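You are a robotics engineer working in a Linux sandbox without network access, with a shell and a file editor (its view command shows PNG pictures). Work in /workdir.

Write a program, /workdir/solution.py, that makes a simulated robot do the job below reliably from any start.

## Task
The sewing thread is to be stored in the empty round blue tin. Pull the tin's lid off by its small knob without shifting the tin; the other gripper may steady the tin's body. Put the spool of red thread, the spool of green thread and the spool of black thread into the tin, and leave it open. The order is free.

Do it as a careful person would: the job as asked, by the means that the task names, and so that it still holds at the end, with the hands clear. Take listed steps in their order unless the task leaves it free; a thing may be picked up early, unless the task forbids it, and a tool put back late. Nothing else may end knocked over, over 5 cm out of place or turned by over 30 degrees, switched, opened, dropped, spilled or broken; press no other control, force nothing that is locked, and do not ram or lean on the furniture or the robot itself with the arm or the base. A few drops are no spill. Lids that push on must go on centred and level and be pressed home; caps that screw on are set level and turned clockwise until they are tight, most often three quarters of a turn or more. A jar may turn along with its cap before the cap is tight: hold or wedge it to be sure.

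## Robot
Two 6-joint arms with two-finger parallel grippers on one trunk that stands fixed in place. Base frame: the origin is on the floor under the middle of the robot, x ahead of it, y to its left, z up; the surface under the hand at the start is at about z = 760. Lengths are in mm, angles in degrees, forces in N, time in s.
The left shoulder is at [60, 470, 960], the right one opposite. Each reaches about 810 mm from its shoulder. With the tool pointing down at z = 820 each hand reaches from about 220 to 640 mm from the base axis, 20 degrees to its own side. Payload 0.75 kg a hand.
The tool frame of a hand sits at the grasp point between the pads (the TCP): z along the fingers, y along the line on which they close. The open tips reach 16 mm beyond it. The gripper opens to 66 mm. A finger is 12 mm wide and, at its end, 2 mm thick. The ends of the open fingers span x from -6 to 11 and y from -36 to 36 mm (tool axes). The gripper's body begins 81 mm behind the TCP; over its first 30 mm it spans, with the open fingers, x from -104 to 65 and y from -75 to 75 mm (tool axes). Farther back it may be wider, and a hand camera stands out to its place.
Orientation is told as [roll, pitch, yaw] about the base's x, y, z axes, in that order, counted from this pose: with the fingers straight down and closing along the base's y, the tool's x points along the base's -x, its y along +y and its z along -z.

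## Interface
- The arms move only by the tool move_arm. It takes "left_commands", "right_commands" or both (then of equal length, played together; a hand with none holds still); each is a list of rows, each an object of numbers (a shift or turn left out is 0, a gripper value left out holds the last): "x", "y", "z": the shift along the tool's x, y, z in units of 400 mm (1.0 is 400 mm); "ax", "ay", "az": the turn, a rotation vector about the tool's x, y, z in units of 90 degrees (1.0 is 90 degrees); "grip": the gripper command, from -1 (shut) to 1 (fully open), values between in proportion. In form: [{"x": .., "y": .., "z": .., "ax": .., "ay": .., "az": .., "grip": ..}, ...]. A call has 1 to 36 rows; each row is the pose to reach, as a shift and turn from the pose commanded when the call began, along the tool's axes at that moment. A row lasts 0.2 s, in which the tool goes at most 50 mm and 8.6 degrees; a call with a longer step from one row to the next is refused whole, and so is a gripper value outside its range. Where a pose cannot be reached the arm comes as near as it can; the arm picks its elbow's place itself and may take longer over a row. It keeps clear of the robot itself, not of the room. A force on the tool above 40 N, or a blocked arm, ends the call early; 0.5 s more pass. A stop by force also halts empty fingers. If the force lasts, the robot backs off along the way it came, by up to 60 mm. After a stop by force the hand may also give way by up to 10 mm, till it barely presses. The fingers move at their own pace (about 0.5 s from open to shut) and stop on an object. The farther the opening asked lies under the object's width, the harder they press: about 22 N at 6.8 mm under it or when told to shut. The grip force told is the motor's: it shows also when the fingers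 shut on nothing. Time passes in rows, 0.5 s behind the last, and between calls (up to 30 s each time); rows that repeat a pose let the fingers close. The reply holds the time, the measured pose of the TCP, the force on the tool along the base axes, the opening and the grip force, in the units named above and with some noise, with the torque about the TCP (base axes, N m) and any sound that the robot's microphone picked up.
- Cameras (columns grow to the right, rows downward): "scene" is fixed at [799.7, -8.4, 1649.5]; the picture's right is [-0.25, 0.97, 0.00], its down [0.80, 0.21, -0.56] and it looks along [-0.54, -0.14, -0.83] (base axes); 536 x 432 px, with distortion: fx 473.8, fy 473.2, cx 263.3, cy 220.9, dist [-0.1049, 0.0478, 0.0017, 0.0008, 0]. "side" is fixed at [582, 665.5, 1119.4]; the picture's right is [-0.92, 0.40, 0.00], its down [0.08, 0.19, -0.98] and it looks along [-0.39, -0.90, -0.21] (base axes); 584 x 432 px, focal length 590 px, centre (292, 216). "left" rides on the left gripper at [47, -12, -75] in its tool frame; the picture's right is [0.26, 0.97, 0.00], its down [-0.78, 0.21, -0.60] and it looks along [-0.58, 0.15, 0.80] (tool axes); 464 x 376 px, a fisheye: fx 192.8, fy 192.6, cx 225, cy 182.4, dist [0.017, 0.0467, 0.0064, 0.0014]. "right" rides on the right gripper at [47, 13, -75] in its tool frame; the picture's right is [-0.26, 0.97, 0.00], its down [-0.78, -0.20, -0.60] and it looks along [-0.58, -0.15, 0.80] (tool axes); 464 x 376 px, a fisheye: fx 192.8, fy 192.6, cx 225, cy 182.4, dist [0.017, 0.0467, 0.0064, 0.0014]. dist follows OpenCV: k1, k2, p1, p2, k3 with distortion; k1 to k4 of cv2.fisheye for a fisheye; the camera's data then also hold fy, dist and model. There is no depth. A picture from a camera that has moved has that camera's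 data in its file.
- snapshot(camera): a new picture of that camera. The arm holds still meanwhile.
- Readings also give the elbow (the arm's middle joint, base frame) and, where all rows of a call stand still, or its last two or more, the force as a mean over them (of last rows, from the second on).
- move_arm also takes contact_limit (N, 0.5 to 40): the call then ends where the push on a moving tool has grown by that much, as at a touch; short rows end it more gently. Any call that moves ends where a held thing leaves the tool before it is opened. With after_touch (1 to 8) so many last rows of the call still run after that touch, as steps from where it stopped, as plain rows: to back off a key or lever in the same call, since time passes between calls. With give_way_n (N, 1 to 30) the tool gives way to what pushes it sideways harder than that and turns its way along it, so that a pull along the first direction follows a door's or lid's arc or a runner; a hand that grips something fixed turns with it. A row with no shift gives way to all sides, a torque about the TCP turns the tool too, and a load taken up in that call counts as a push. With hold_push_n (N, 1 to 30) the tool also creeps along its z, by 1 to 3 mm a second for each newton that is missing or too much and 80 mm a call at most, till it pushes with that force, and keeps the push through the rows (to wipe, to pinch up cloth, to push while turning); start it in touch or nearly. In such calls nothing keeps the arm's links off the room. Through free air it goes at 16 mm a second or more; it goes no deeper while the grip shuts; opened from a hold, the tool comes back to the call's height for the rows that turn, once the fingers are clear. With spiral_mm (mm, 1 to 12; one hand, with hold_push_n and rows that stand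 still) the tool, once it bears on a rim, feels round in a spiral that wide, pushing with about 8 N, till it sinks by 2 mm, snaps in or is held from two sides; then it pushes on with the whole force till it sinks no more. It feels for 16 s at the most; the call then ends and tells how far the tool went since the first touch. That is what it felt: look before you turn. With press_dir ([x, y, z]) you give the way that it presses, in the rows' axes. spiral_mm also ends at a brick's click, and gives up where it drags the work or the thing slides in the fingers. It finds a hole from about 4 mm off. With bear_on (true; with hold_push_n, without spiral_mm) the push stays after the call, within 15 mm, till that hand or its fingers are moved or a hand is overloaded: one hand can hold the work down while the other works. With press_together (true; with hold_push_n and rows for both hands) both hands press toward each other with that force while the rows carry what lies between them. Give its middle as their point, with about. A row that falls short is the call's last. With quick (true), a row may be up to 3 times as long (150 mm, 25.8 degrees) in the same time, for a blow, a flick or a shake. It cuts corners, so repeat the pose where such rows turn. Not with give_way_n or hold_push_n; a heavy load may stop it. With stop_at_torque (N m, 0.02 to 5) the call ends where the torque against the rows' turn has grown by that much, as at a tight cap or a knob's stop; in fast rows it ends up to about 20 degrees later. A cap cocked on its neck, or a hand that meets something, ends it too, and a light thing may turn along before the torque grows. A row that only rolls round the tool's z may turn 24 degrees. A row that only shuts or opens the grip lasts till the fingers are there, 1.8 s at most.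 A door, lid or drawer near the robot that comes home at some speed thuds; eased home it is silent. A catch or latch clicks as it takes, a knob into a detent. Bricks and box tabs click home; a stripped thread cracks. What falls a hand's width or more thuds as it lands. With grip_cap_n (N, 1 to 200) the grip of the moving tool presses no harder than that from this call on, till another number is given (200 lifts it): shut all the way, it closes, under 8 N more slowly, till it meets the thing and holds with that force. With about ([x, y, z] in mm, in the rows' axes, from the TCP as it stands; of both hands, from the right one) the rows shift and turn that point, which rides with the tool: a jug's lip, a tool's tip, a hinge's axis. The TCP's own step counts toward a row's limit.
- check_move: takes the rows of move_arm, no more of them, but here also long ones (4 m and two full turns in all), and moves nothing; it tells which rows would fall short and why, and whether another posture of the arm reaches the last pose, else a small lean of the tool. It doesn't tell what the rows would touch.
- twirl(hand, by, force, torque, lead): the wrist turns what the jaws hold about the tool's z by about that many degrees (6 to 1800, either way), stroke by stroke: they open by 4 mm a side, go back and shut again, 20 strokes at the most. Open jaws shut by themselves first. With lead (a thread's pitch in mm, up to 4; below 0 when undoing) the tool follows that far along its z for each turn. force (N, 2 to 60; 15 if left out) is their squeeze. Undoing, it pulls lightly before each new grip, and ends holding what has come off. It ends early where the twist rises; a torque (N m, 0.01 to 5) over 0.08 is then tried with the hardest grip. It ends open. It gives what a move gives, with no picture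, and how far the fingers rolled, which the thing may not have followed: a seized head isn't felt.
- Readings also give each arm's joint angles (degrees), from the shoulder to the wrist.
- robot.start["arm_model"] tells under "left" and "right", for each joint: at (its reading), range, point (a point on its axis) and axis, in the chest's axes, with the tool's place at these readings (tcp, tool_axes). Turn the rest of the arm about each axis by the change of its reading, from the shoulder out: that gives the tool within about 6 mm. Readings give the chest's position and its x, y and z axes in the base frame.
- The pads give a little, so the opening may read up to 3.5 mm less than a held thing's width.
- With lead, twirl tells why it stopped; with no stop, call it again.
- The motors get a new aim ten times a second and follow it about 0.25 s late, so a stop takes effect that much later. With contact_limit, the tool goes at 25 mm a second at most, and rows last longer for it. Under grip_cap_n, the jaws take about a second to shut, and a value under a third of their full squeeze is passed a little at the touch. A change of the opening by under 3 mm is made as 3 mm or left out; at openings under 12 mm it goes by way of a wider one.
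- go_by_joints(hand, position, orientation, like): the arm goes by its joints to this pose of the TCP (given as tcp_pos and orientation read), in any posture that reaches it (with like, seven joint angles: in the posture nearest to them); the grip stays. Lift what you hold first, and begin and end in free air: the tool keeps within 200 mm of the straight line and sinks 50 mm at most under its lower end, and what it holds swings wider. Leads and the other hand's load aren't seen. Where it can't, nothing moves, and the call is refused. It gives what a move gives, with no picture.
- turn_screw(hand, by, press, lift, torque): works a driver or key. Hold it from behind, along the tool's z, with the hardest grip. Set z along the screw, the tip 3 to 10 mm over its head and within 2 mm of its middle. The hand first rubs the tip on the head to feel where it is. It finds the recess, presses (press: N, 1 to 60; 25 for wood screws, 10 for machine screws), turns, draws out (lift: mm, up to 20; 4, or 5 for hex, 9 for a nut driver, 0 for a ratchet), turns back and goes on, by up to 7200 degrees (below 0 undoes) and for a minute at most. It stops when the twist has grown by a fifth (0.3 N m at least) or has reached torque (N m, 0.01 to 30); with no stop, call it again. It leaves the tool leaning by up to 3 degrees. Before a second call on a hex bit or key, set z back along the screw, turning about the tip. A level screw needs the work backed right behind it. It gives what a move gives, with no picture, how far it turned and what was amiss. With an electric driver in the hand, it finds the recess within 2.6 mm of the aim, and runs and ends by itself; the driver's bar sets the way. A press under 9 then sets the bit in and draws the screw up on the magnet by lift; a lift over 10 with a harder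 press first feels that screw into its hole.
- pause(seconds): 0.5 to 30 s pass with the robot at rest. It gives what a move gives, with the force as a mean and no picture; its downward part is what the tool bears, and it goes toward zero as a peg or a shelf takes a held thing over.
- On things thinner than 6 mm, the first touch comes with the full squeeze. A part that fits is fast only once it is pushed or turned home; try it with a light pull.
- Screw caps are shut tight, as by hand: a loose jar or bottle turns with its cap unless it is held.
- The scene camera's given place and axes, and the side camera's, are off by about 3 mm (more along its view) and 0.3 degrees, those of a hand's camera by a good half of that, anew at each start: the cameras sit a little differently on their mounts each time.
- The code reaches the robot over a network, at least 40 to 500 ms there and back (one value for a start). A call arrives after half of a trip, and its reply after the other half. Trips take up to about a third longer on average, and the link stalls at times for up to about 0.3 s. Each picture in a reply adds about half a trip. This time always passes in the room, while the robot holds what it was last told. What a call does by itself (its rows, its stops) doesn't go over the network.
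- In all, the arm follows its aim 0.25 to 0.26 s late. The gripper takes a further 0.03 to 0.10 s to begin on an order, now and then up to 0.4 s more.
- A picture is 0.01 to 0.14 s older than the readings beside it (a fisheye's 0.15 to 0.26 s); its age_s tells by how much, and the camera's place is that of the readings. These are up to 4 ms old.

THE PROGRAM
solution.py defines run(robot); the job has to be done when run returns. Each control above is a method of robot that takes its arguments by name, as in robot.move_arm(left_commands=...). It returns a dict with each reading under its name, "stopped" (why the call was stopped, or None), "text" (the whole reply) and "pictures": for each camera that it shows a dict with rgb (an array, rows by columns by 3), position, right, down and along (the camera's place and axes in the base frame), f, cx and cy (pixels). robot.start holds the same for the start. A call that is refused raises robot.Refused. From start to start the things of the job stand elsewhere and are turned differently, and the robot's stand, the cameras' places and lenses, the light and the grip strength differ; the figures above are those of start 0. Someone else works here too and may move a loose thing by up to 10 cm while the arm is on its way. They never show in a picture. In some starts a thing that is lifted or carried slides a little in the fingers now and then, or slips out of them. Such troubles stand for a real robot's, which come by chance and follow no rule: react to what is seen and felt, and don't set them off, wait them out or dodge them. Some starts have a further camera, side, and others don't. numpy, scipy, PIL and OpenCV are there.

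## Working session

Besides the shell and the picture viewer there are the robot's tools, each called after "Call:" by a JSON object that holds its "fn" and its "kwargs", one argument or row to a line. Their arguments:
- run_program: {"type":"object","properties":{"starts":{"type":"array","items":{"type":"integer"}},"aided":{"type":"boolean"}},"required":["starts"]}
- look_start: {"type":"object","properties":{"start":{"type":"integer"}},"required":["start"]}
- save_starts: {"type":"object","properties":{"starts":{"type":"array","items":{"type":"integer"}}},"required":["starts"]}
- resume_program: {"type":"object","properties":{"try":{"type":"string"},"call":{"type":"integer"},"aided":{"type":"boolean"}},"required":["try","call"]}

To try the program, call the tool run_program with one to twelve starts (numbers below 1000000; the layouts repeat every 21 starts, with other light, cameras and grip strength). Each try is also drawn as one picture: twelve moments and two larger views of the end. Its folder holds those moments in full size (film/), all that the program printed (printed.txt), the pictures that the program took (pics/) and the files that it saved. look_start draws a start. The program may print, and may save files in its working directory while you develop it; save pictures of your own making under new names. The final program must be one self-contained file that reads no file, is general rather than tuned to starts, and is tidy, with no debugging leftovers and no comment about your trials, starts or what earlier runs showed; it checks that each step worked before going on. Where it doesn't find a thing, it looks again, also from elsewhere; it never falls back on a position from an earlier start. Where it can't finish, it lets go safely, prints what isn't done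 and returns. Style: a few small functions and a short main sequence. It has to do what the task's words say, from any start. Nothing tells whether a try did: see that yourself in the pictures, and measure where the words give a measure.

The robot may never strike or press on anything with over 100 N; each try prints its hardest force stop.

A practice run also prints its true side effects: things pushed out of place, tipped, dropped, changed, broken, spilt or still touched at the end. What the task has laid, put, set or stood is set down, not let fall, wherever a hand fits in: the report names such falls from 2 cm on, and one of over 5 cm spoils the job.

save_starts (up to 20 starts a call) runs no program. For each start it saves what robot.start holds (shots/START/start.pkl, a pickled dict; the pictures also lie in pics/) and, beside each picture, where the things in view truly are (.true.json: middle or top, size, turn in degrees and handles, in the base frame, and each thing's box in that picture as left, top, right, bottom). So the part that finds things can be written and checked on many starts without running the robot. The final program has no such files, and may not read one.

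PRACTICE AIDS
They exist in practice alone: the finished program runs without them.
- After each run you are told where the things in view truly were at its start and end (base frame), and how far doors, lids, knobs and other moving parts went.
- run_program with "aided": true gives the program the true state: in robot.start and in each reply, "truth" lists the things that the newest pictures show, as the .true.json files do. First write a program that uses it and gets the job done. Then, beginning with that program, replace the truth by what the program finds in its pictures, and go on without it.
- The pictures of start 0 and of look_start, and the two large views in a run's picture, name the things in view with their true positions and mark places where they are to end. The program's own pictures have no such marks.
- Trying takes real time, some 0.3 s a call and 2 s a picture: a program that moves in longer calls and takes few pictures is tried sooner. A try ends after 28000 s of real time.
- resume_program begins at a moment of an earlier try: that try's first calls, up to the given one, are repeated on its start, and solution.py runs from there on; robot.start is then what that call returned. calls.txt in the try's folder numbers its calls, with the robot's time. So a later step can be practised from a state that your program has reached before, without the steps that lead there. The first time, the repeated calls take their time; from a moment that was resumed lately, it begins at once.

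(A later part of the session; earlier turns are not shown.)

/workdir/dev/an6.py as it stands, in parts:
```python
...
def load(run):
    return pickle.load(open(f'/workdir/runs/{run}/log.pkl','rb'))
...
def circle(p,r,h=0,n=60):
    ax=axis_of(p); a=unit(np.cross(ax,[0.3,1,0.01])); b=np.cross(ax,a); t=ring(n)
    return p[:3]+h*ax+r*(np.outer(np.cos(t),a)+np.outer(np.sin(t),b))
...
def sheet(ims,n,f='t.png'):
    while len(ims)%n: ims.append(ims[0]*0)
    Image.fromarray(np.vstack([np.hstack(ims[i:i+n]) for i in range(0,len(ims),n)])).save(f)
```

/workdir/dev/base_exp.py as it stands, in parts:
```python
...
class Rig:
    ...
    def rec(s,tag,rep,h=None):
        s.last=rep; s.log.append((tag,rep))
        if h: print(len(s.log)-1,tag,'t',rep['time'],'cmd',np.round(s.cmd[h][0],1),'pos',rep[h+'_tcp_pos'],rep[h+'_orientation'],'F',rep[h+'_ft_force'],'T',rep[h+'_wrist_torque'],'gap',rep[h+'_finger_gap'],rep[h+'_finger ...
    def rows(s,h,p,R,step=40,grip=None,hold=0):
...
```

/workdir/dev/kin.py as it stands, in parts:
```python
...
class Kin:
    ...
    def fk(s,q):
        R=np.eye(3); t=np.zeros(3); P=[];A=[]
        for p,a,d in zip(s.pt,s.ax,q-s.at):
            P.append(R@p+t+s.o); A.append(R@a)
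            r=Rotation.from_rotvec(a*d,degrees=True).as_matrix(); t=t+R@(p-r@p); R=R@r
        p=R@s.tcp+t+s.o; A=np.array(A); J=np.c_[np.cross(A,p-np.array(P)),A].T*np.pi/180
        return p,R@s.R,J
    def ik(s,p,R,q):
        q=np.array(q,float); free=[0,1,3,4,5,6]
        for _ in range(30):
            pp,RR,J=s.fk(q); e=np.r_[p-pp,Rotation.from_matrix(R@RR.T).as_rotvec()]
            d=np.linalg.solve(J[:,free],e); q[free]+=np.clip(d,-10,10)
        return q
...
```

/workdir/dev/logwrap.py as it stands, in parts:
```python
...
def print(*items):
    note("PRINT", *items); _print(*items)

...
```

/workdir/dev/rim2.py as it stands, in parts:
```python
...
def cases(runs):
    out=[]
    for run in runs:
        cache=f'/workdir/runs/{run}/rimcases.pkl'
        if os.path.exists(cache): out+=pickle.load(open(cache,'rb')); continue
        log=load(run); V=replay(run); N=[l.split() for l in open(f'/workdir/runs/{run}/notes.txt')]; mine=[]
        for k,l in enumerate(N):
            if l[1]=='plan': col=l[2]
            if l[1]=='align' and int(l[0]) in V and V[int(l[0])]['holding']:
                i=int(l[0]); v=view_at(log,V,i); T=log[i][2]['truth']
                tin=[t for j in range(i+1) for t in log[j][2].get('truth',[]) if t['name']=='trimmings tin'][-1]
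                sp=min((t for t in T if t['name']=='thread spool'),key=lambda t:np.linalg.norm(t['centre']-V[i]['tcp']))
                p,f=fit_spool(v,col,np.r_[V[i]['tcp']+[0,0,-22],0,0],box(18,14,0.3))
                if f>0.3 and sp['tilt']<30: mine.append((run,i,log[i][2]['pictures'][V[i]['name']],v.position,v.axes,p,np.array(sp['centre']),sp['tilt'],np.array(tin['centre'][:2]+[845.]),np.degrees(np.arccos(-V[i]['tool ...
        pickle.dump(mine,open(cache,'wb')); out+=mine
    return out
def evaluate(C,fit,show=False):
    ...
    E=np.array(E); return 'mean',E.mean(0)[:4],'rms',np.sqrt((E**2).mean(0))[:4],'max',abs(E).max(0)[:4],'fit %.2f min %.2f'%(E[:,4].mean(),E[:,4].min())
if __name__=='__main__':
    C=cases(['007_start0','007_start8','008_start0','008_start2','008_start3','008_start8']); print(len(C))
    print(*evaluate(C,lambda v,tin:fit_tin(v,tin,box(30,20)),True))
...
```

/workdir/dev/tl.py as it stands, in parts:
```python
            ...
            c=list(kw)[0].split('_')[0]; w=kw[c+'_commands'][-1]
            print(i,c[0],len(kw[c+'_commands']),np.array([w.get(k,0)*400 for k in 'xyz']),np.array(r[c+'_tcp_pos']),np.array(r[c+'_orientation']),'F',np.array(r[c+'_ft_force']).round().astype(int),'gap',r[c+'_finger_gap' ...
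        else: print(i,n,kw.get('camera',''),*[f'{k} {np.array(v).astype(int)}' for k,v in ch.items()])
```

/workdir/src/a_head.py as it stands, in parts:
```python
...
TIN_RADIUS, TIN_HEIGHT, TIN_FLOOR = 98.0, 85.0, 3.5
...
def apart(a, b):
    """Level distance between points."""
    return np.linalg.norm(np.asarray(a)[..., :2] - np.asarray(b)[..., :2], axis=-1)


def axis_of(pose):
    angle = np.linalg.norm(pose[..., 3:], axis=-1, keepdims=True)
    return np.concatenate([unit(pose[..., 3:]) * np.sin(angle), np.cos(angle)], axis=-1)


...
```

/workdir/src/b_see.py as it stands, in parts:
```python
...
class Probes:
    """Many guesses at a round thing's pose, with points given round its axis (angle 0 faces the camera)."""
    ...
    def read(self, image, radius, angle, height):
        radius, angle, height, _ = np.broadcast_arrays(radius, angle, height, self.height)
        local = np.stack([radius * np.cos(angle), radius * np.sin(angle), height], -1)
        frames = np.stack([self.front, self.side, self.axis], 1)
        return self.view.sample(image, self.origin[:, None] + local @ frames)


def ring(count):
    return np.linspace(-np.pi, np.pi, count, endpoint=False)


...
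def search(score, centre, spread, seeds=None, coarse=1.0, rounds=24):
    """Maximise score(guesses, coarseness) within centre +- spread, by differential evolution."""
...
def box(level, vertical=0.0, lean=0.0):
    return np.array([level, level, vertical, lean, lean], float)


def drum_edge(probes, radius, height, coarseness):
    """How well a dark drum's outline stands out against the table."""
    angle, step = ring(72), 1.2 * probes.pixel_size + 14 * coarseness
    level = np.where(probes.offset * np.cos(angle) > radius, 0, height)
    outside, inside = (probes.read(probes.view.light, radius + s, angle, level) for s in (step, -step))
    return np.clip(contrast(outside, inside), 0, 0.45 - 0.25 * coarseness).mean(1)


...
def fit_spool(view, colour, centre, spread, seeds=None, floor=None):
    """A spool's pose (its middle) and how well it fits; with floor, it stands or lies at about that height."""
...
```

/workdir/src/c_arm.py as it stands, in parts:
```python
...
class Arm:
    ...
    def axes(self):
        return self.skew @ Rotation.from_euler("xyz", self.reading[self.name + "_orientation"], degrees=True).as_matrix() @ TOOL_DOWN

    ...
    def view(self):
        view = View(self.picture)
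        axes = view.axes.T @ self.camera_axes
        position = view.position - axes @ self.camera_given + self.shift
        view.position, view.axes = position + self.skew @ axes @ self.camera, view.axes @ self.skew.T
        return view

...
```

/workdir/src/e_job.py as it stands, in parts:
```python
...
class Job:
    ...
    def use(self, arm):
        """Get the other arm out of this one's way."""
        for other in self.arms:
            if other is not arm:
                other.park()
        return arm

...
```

View /workdir/dev/t.png

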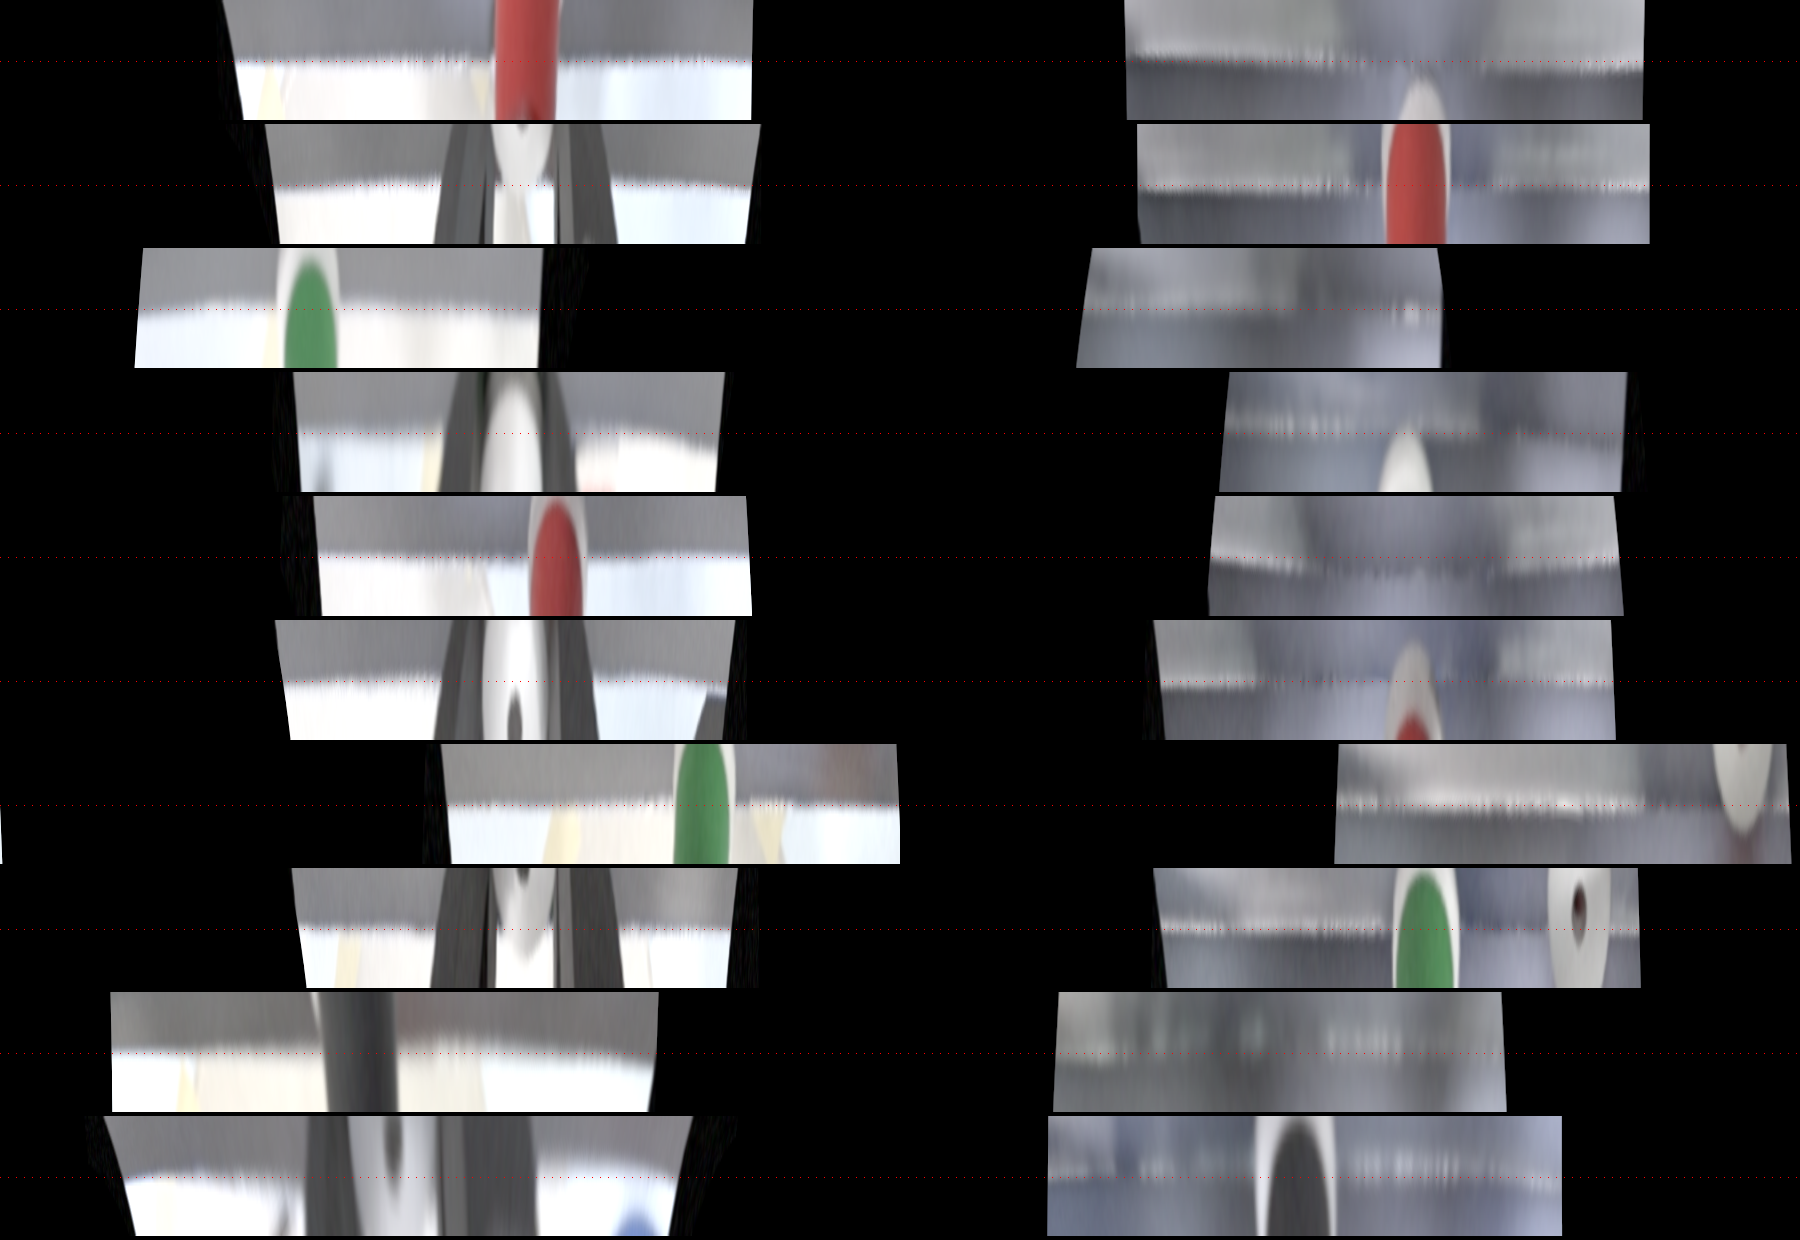

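```bash
cd /workdir/dev; rm ../runs/*/rimcases.pkl; python3 - <<'E'
s=open('rim2.py').read()
s=s.replace("            if l[1]=='plan': col=l[2]\n","            if l[1]=='plan': col=l[2]\n            if l[1]=='align' and int(l[0]) in V and not V[int(l[0])]['holding']: base[l[2]]=[V[j] for j in sorted(V) if j>int(l[0]) and V[j]['name']==l[2]][0]\n").replace("mine=[]","mine=[]; base={}")
s=s.replace("                p,f=fit_spool(v,col,np.r_[V[i]['tcp']+[0,0,-22],0,0],box(18,14,0.3))","""                B=base[V[i]['name']]; D=B['skew']@V[i]['skew'].T; tcp=V[i]['tcp']-V[i]['shift']+B['shift']
                v.position,v.axes=tcp+D@(v.position-V[i]['tcp']),v.axes@D.T
                p,f=fit_spool(v,col,np.r_[tcp+[0,0,-22],0,0],box(18,14,0.3))""")
s=s.replace("np.array(tin['centre'][:2]+[845.]),","np.array(tin['centre'][:2]+[845.]),")
open('rim2.py','w').write(s)
E
cat > rim6.py <<'E'
from rim2 import *
from scipy.optimize import least_squares
RUNS=['007_start0','007_start8','008_start0','008_start2','008_start3','008_start8']
C=cases(RUNS)
def make(R=97,Rf=97,wf=0.3,sig=1.5,fs=0.7,ymin=0.008):
    def fit(view,near):
        def score(poses,coarseness):
            return drum_edge(Probes(view,poses,drop=TIN_HEIGHT),TIN_RADIUS,TIN_HEIGHT,coarseness)
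        pose,value=search(score,np.r_[near,0,0],box(40,15))
        for it in range(2):
            P=Probes(view,pose[None],drop=85); a=ring(120); rr=np.arange(-5,5.1,0.25); pts=[]; hs=[]; ws=[]
            for h,r0,sign,least,w in ((85,R,1,0.02,1),(3.5,Rf,-1,ymin/2,wf)):
                prof=P.read(view.light,np.repeat(rr+r0,len(a)),np.tile(a,len(rr)),h).reshape(len(rr),-1)
                sl=sign*ndimage.gaussian_filter1d(prof,2,axis=0,order=1); keep=(sl.max(0)>least)&(prof.min(0)>0.08)
                r=r0+rr[sl.argmax(0)]
                q=P.origin+np.outer(r*np.cos(a),P.front)+np.outer(r*np.sin(a),P.side)+h*P.axis
                pts.append(np.c_[q,np.full((len(a),3),(h,r0,w))][keep])
            pts=np.vstack(pts); rays=pts[:,:3]-view.position
            def res(p):
                ax=axis_of(p); c=p[:3]+np.outer(pts[:,3]-85,ax)-view.position
                hit=rays*((c@ax)/(rays@ax))[:,None]
                e=(np.linalg.norm(hit-c,axis=1)-pts[:,4])
                return np.r_[pts[:,5]*np.arctan(e/fs), np.degrees(p[3:])/sig]
            pose=least_squares(res,pose,x_scale=[1,1,1,.01,.01]).x
        return pose,value
    return fit
if __name__=='__main__':
    print('none',*evaluate(C,lambda v,t:(np.r_[t,0,0],0)))
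    print(*evaluate(C,make(),True))
    for kw in (dict(sig=0.01),dict(sig=0.01,wf=0),dict(wf=0),dict(sig=0.5),dict(sig=3),dict(wf=0.6),dict(R=96.5,Rf=96.5),dict(R=97.5,Rf=97.5),dict(R=97,Rf=96),dict(R=96,Rf=96)): print(kw,*evaluate(C,make(**kw)))
E
python3 rim6.py
```

```text
none mean [-0.7  0.1 -0.1  5.3] rms [4.9 1.8 1.1 5.8] max [8.4 4.7 2.9 9.4] fit 0.00 min 0.00
007_start0 103 lean 0 [ 1.6 -0.7 -0.8  1.7] 0.26 [-0.   0.3]
007_start0 108 lean 0 [-1.3  0.8  0.9  1.9] 0.24 [-0.2  0.1]
007_start0 159 lean 3 [ 3.5 -0.6  0.4  4. ] 0.19 [-0.5  0.4]
007_start0 164 lean 3 [ 1.6 -0.2 -0.   2.2] 0.15 [-0.6 -0.1]
007_start0 220 lean 20 [ 1.8 -2.3 -0.   6.1] 0.17 [-0.9  0. ]
007_start0 226 lean 17 [0.7 0.5 0.1 3. ] 0.12 [-0.7 -0. ]
007_start8 131 lean 24 [-0.1  0.4 -0.   1.3] 0.18 [0.4 0. ]
007_start8 142 lean 24 [-0.6  0.6 -1.3  2.7] 0.16 [0.7 0. ]
007_start8 231 lean 34 [ 2.5 -0.  -0.5  2.9] 0.15 [-0.7 -1. ]
007_start8 237 lean 31 [ 0.1 -1.5 -1.6  2.1] 0.10 [-0.4 -1.9]
008_start0 121 lean 0 [ 1.5  1.3 -0.7  5.6] 0.24 [0.  0.9]
008_start0 127 lean 1 [-0.5  1.3 -0.5  1.7] 0.23 [-0.   0.5]
008_start0 181 lean 18 [ 0.7  0.5 -0.1  5.4] 0.16 [-0.7  1. ]
008_start0 187 lean 17 [0.3 0.3 0.4 3. ] 0.10 [-0.7  0.7]
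008_start2 106 lean 32 [ 5.9 -3.1  0.5  7.3] 0.08 [-1.2  1.2]
008_start2 111 lean 33 [ 1.5 -0.2  1.2  7.1] 0.05 [0.9 0.4]
008_start3 118 lean 26 [ 2.2 -1.   0.3  2.8] 0.14 [-1.  -0.2]
008_start3 124 lean 25 [0.8 0.5 0.4 1.2] 0.08 [-0.3 -0.1]
008_start3 277 lean 21 [ 0.   0.4 -0.7  0.8] 0.13 [-0.6  0.9]
008_start3 283 lean 21 [-0.2 -0.1 -0.2  1.1] 0.09 [0.  0.5]
008_start8 114 lean 27 [0.5 0.2 0.1 0.6] 0.17 [0.7 0.4]
008_start8 120 lean 27 [-1.   0.1  0.8  1.2] 0.14 [1.2 0.5]
008_start8 180 lean 25 [ 6.  -1.6  0.7  6.3] 0.17 [ 1.7 -1.5]
008_start8 185 lean 23 [ 0.7  0.3 -0.4  0.8] 0.16 [ 0.8 -1.2]
008_start8 231 lean 38 [ 2.7 -1.2 -0.9  2.9] 0.15 [-1.3 -1.1]
008_start8 236 lean 37 [-2.3  1.3 -0.2  3.6] 0.08 [ 0.9 -2.4]
008_start8 594 lean 38 [4.2 0.5 1.8 5.2] 0.15 [-0.1 -1.1]
008_start8 600 lean 39 [-4.4  1.5  0.2  4.5] 0.07 [ 1.9 -2.3]
mean [ 1.  -0.1 -0.   3.2] rms [2.4 1.1 0.7 3.8] max [6.  3.1 1.8 7.3] fit 0.15 min 0.05
{'sig': 0.01} mean [ 1.4 -0.3 -0.1  3.6] rms [2.8 1.4 1.1 4.4] max [8.2 4.4 2.8 8.8] fit 0.15 min 0.05
{'sig': 0.01, 'wf': 0} mean [ 1.5 -0.3 -0.1  3.7] rms [3.  1.4 1.1 4.5] max [7.9 4.2 2.8 8.6] fit 0.15 min 0.05
{'wf': 0} mean [ 1.  -0.1 -0.   3.4] rms [2.2 1.  0.8 4.1] max [6.1 2.1 2.  8.2] fit 0.15 min 0.05
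{'sig': 0.5} mean [ 1.5 -0.3 -0.2  3.3] rms [2.4 1.1 0.9 3.9] max [6.2 3.1 2.2 7.3] fit 0.15 min 0.05
{'sig': 3} mean [ 0.8 -0.1  0.1  3.4] rms [3.  1.2 0.8 4. ] max [6.8 3.4 1.8 7.8] fit 0.15 min 0.05
{'wf': 0.6} mean [0.6 0.1 0.  3.4] rms [3.  1.2 0.7 4. ] max [6.8 3.4 1.5 7.9] fit 0.15 min 0.05
{'R': 96.5, 'Rf': 96.5} mean [ 1.2 -0.8  0.1  3.1] rms [2.4 1.4 0.7 3.7] max [6.5 3.9 1.7 8.1] fit 0.15 min 0.05
{'R': 97.5, 'Rf': 97.5} mean [ 0.9  0.6 -0.   3.2] rms [2.3 1.1 0.7 3.8] max [6.4 2.1 1.9 7.6] fit 0.15 min 0.05
{'R': 97, 'Rf': 96} mean [ 1.6 -0.4  0.1  3.7] rms [2.7 1.2 0.8 4.4] max [7.5 3.9 1.9 8.4] fit 0.15 min 0.05
{'R': 96, 'Rf': 96} mean [ 1.1 -1.4  0.1  3.2] rms [2.6 1.9 0.7 3.8] max [6.7 4.6 1.7 7.8] fit 0.15 min 0.05
```

```bash
cd /workdir/dev; cat kin.py; cat > tq.py <<'E'
from kin import *
import matplotlib; matplotlib.use('Agg'); import matplotlib.pyplot as plt
E
python3 -c "import matplotlib; print(matplotlib.__version__)"
```

```text
from an6 import *
class Kin:
    def __init__(s,st,c):
        m=st['arm_model'][c]; s.at=np.array(m['at'],float); s.pt=np.array(m['point'],float); s.ax=np.array(m['axis'],float); s.tcp=np.array(m['tcp'],float); s.R=np.array(m['tool_axes'],float).T; s.o=np.array(st['chest position'])
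    def fk(s,q):
        R=np.eye(3); t=np.zeros(3); P=[];A=[]
        for p,a,d in zip(s.pt,s.ax,q-s.at):
            P.append(R@p+t+s.o); A.append(R@a)
            r=Rotation.from_rotvec(a*d,degrees=True).as_matrix(); t=t+R@(p-r@p); R=R@r
        p=R@s.tcp+t+s.o; A=np.array(A); J=np.c_[np.cross(A,p-np.array(P)),A].T*np.pi/180
        return p,R@s.R,J
    def ik(s,p,R,q):
        q=np.array(q,float); free=[0,1,3,4,5,6]
        for _ in range(30):
            pp,RR,J=s.fk(q); e=np.r_[p-pp,Rotation.from_matrix(R@RR.T).as_rotvec()]
            d=np.linalg.solve(J[:,free],e); q[free]+=np.clip(d,-10,10)
        return q
if __name__=='__main__':
    log=load('006_start8'); st=log[0][2]
    for k,v in st['arm_model']['left'].items(): print(k,v)
    for s in (8,1,14):
      log=load(f'006_start{s}'); st=log[0][2]
      K={c:Kin(st,c) for c in('left','right')}
      aim={c:(np.array(st[c+'_tcp_pos']),ori(st[c+'_orientation'])) for c in K}; prev={c:np.array(st[c+'_joint angles']) for c in K}
      for i,(n,kw,r) in enumerate(log):
        if n!='move_arm': continue
        c=list(kw)[0].split('_')[0]; w=kw[c+'_commands'][-1]; p,R=aim[c]
        sh=R@np.array([w[k] for k in 'xyz'])*400; rv=np.array([w[k] for k in('ax','ay','az')])*90
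        aim[c]=p,R=p+sh,R@Rotation.from_rotvec(rv,degrees=True).as_matrix()
        q=np.array(r[c+'_joint angles']); pf,Rf,_=K[c].fk(q); qm=K[c].ik(np.array(r[c+'_tcp_pos']),ori(r[c+'_orientation']),q); qc=K[c].ik(p,R,q)
        f=[0,1,3,4,5,6]
        if s==8 or i<28: print(i,c[0],'fk err',pf-r[c+'_tcp_pos'],'q',q[f],'moved',(q-prev[c])[f],'q-qc',(qm-qc)[f]); prev[c]=qTraceback (most recent call last):
  File "<string>", line 1, in <module>
    import matplotlib; print(matplotlib.__version__)
    ^^^^^^^^^^^^^^^^^
ModuleNotFoundError: No module named 'matplotlib'
```

```bash
cd /workdir/dev; cat > tq.py <<'E'
from kin import *
F=[0,1,3,4,5,6]
def series(run):
    log=load(run); st=log[0][2]; K={c:Kin(st,c) for c in('left','right')}
    aim={c:(np.array(st[c+'_tcp_pos']),ori(st[c+'_orientation'])) for c in K}; prev={c:np.array(st[c+'_joint angles']) for c in K}; D={c:[] for c in K}
    for i,(n,kw,r) in enumerate(log):
        if n!='move_arm': continue
        c=list(kw)[0].split('_')[0]; w=kw[c+'_commands'][-1]; p,R=aim[c]
        sh=R@np.array([w.get(k,0) for k in 'xyz'])*400; rv=np.array([w.get(k,0) for k in('ax','ay','az')])*90
        aim[c]=p,R=p+sh,R@Rotation.from_rotvec(rv,degrees=True).as_matrix()
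        q=np.array(r[c+'_joint angles']); qc=K[c].ik(p,R,q); J=K[c].fk(q)[2]*180/np.pi
        tau=J.T@np.r_[np.array(r[c+'_ft_force'])/1000,r[c+'_wrist_torque']]
        D[c].append(np.r_[i,(q-prev[c])[F],(qc-q)[F],tau[F],q[F]]); prev[c]=q
    return {c:np.array(D[c]) for c in D}
if __name__=='__main__':
    ims=[]
    for run,c in (('008_start8','right'),('008_start8','left'),('008_start3','right'),('008_start2','left')):
        A=series(run)[c]
        for j in range(6):
            im=np.full((300,300,3),255,np.uint8); x,y=A[:,7+j],A[:,13+j]; sx,sy=np.percentile(abs(x-np.median(x)),98)*1.3,np.percentile(abs(y),98)*1.3
            for a,b,d in zip(x-np.median(x),y,A[:,1+j]): cv2.circle(im,(int(150+150*a/sx),int(150-150*b/sy)),2,(255,0,0) if d>0.15 else (0,0,255) if d<-0.15 else (0,160,0),-1)
            cv2.putText(im,f'j{F[j]} x{sx:.2f} y{sy:.2f} m{np.median(x):.1f}',(3,14),0,0.5,(0,0,0),1); cv2.rectangle(im,(0,0),(299,299),(0,0,0)); ims.append(im)
    sheet(ims,6)
E
python3 tq.py
```

```text
(no output)
```

View /workdir/dev/t.png

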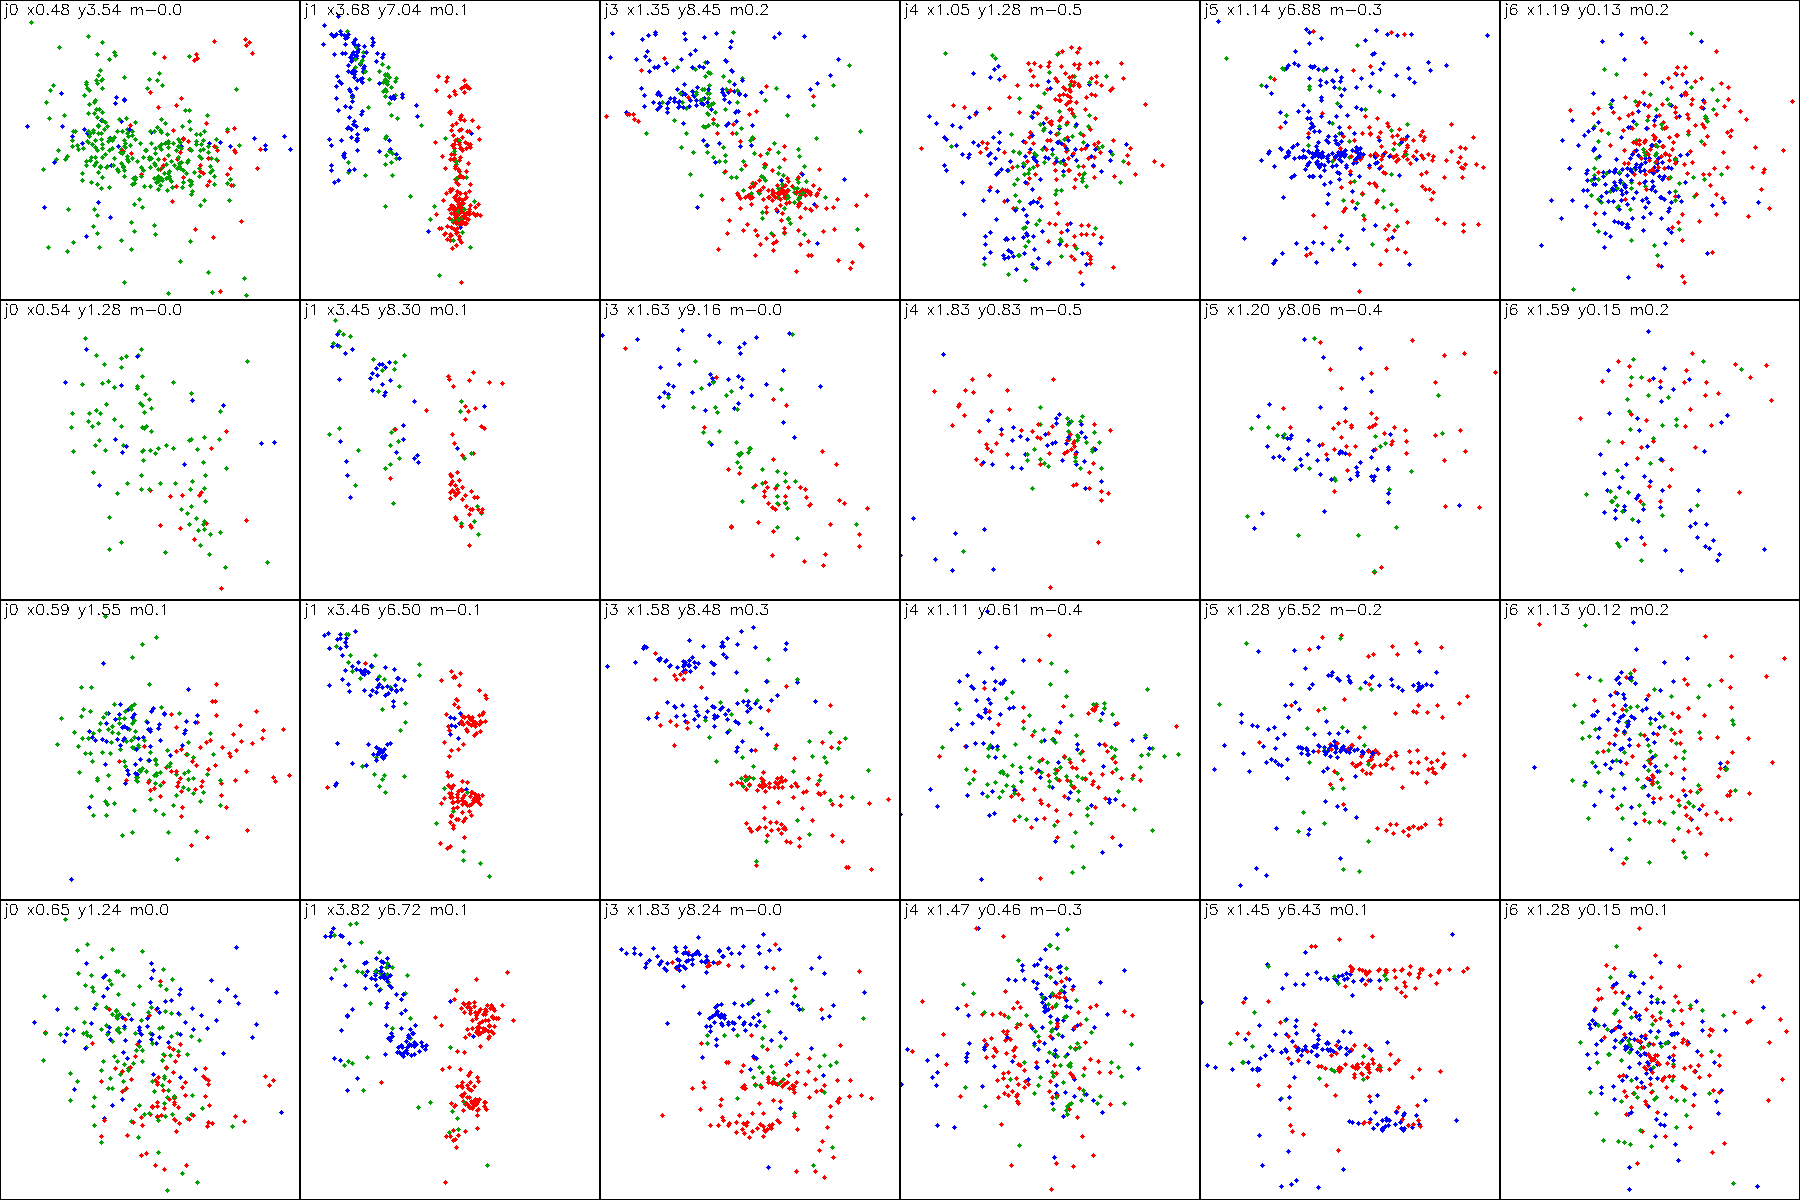

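```bash
cd /workdir/dev; cat > tq2.py <<'E'
from tq import *
ims=[]
for run in ('008_start8','008_start3','008_start2','008_start0'):
    S_=series(run); log=load(run)
    for c in ('left','right'):
        A=S_[c]; K=Kin(log[0][2],c)
        r=np.array([apart(log[int(i)][2][c+'_tcp_pos'],[60,470 if c=='left' else -470]) for i in A[:,0]])
        for j in (1,2):
            im=np.full((300,400,3),255,np.uint8); y=A[:,7+j]
            for g in np.arange(-3,1.1,0.5): cv2.line(im,(0,int(80-70*g)),(400,int(80-70*g)),(200,200,200) if g else (0,0,0))
            for g in (300,400,500,600,700): cv2.line(im,(int((g-250)*0.8),0),(int((g-250)*0.8),300),(200,200,200))
            for a,b,d in zip(r,y,A[:,1+j]): cv2.circle(im,(int((a-250)*0.8),int(80-70*b)),2,(255,0,0) if d>0.15 else (0,0,255) if d<-0.15 else (0,160,0),-1)
            cv2.putText(im,f'{run} {c} j{F[j]}',(3,294),0,0.5,(0,0,0),1); cv2.rectangle(im,(0,0),(399,299),(0,0,0)); ims.append(im)
sheet(ims,4)
E
python3 tq2.py
```

```text
(no output)
```

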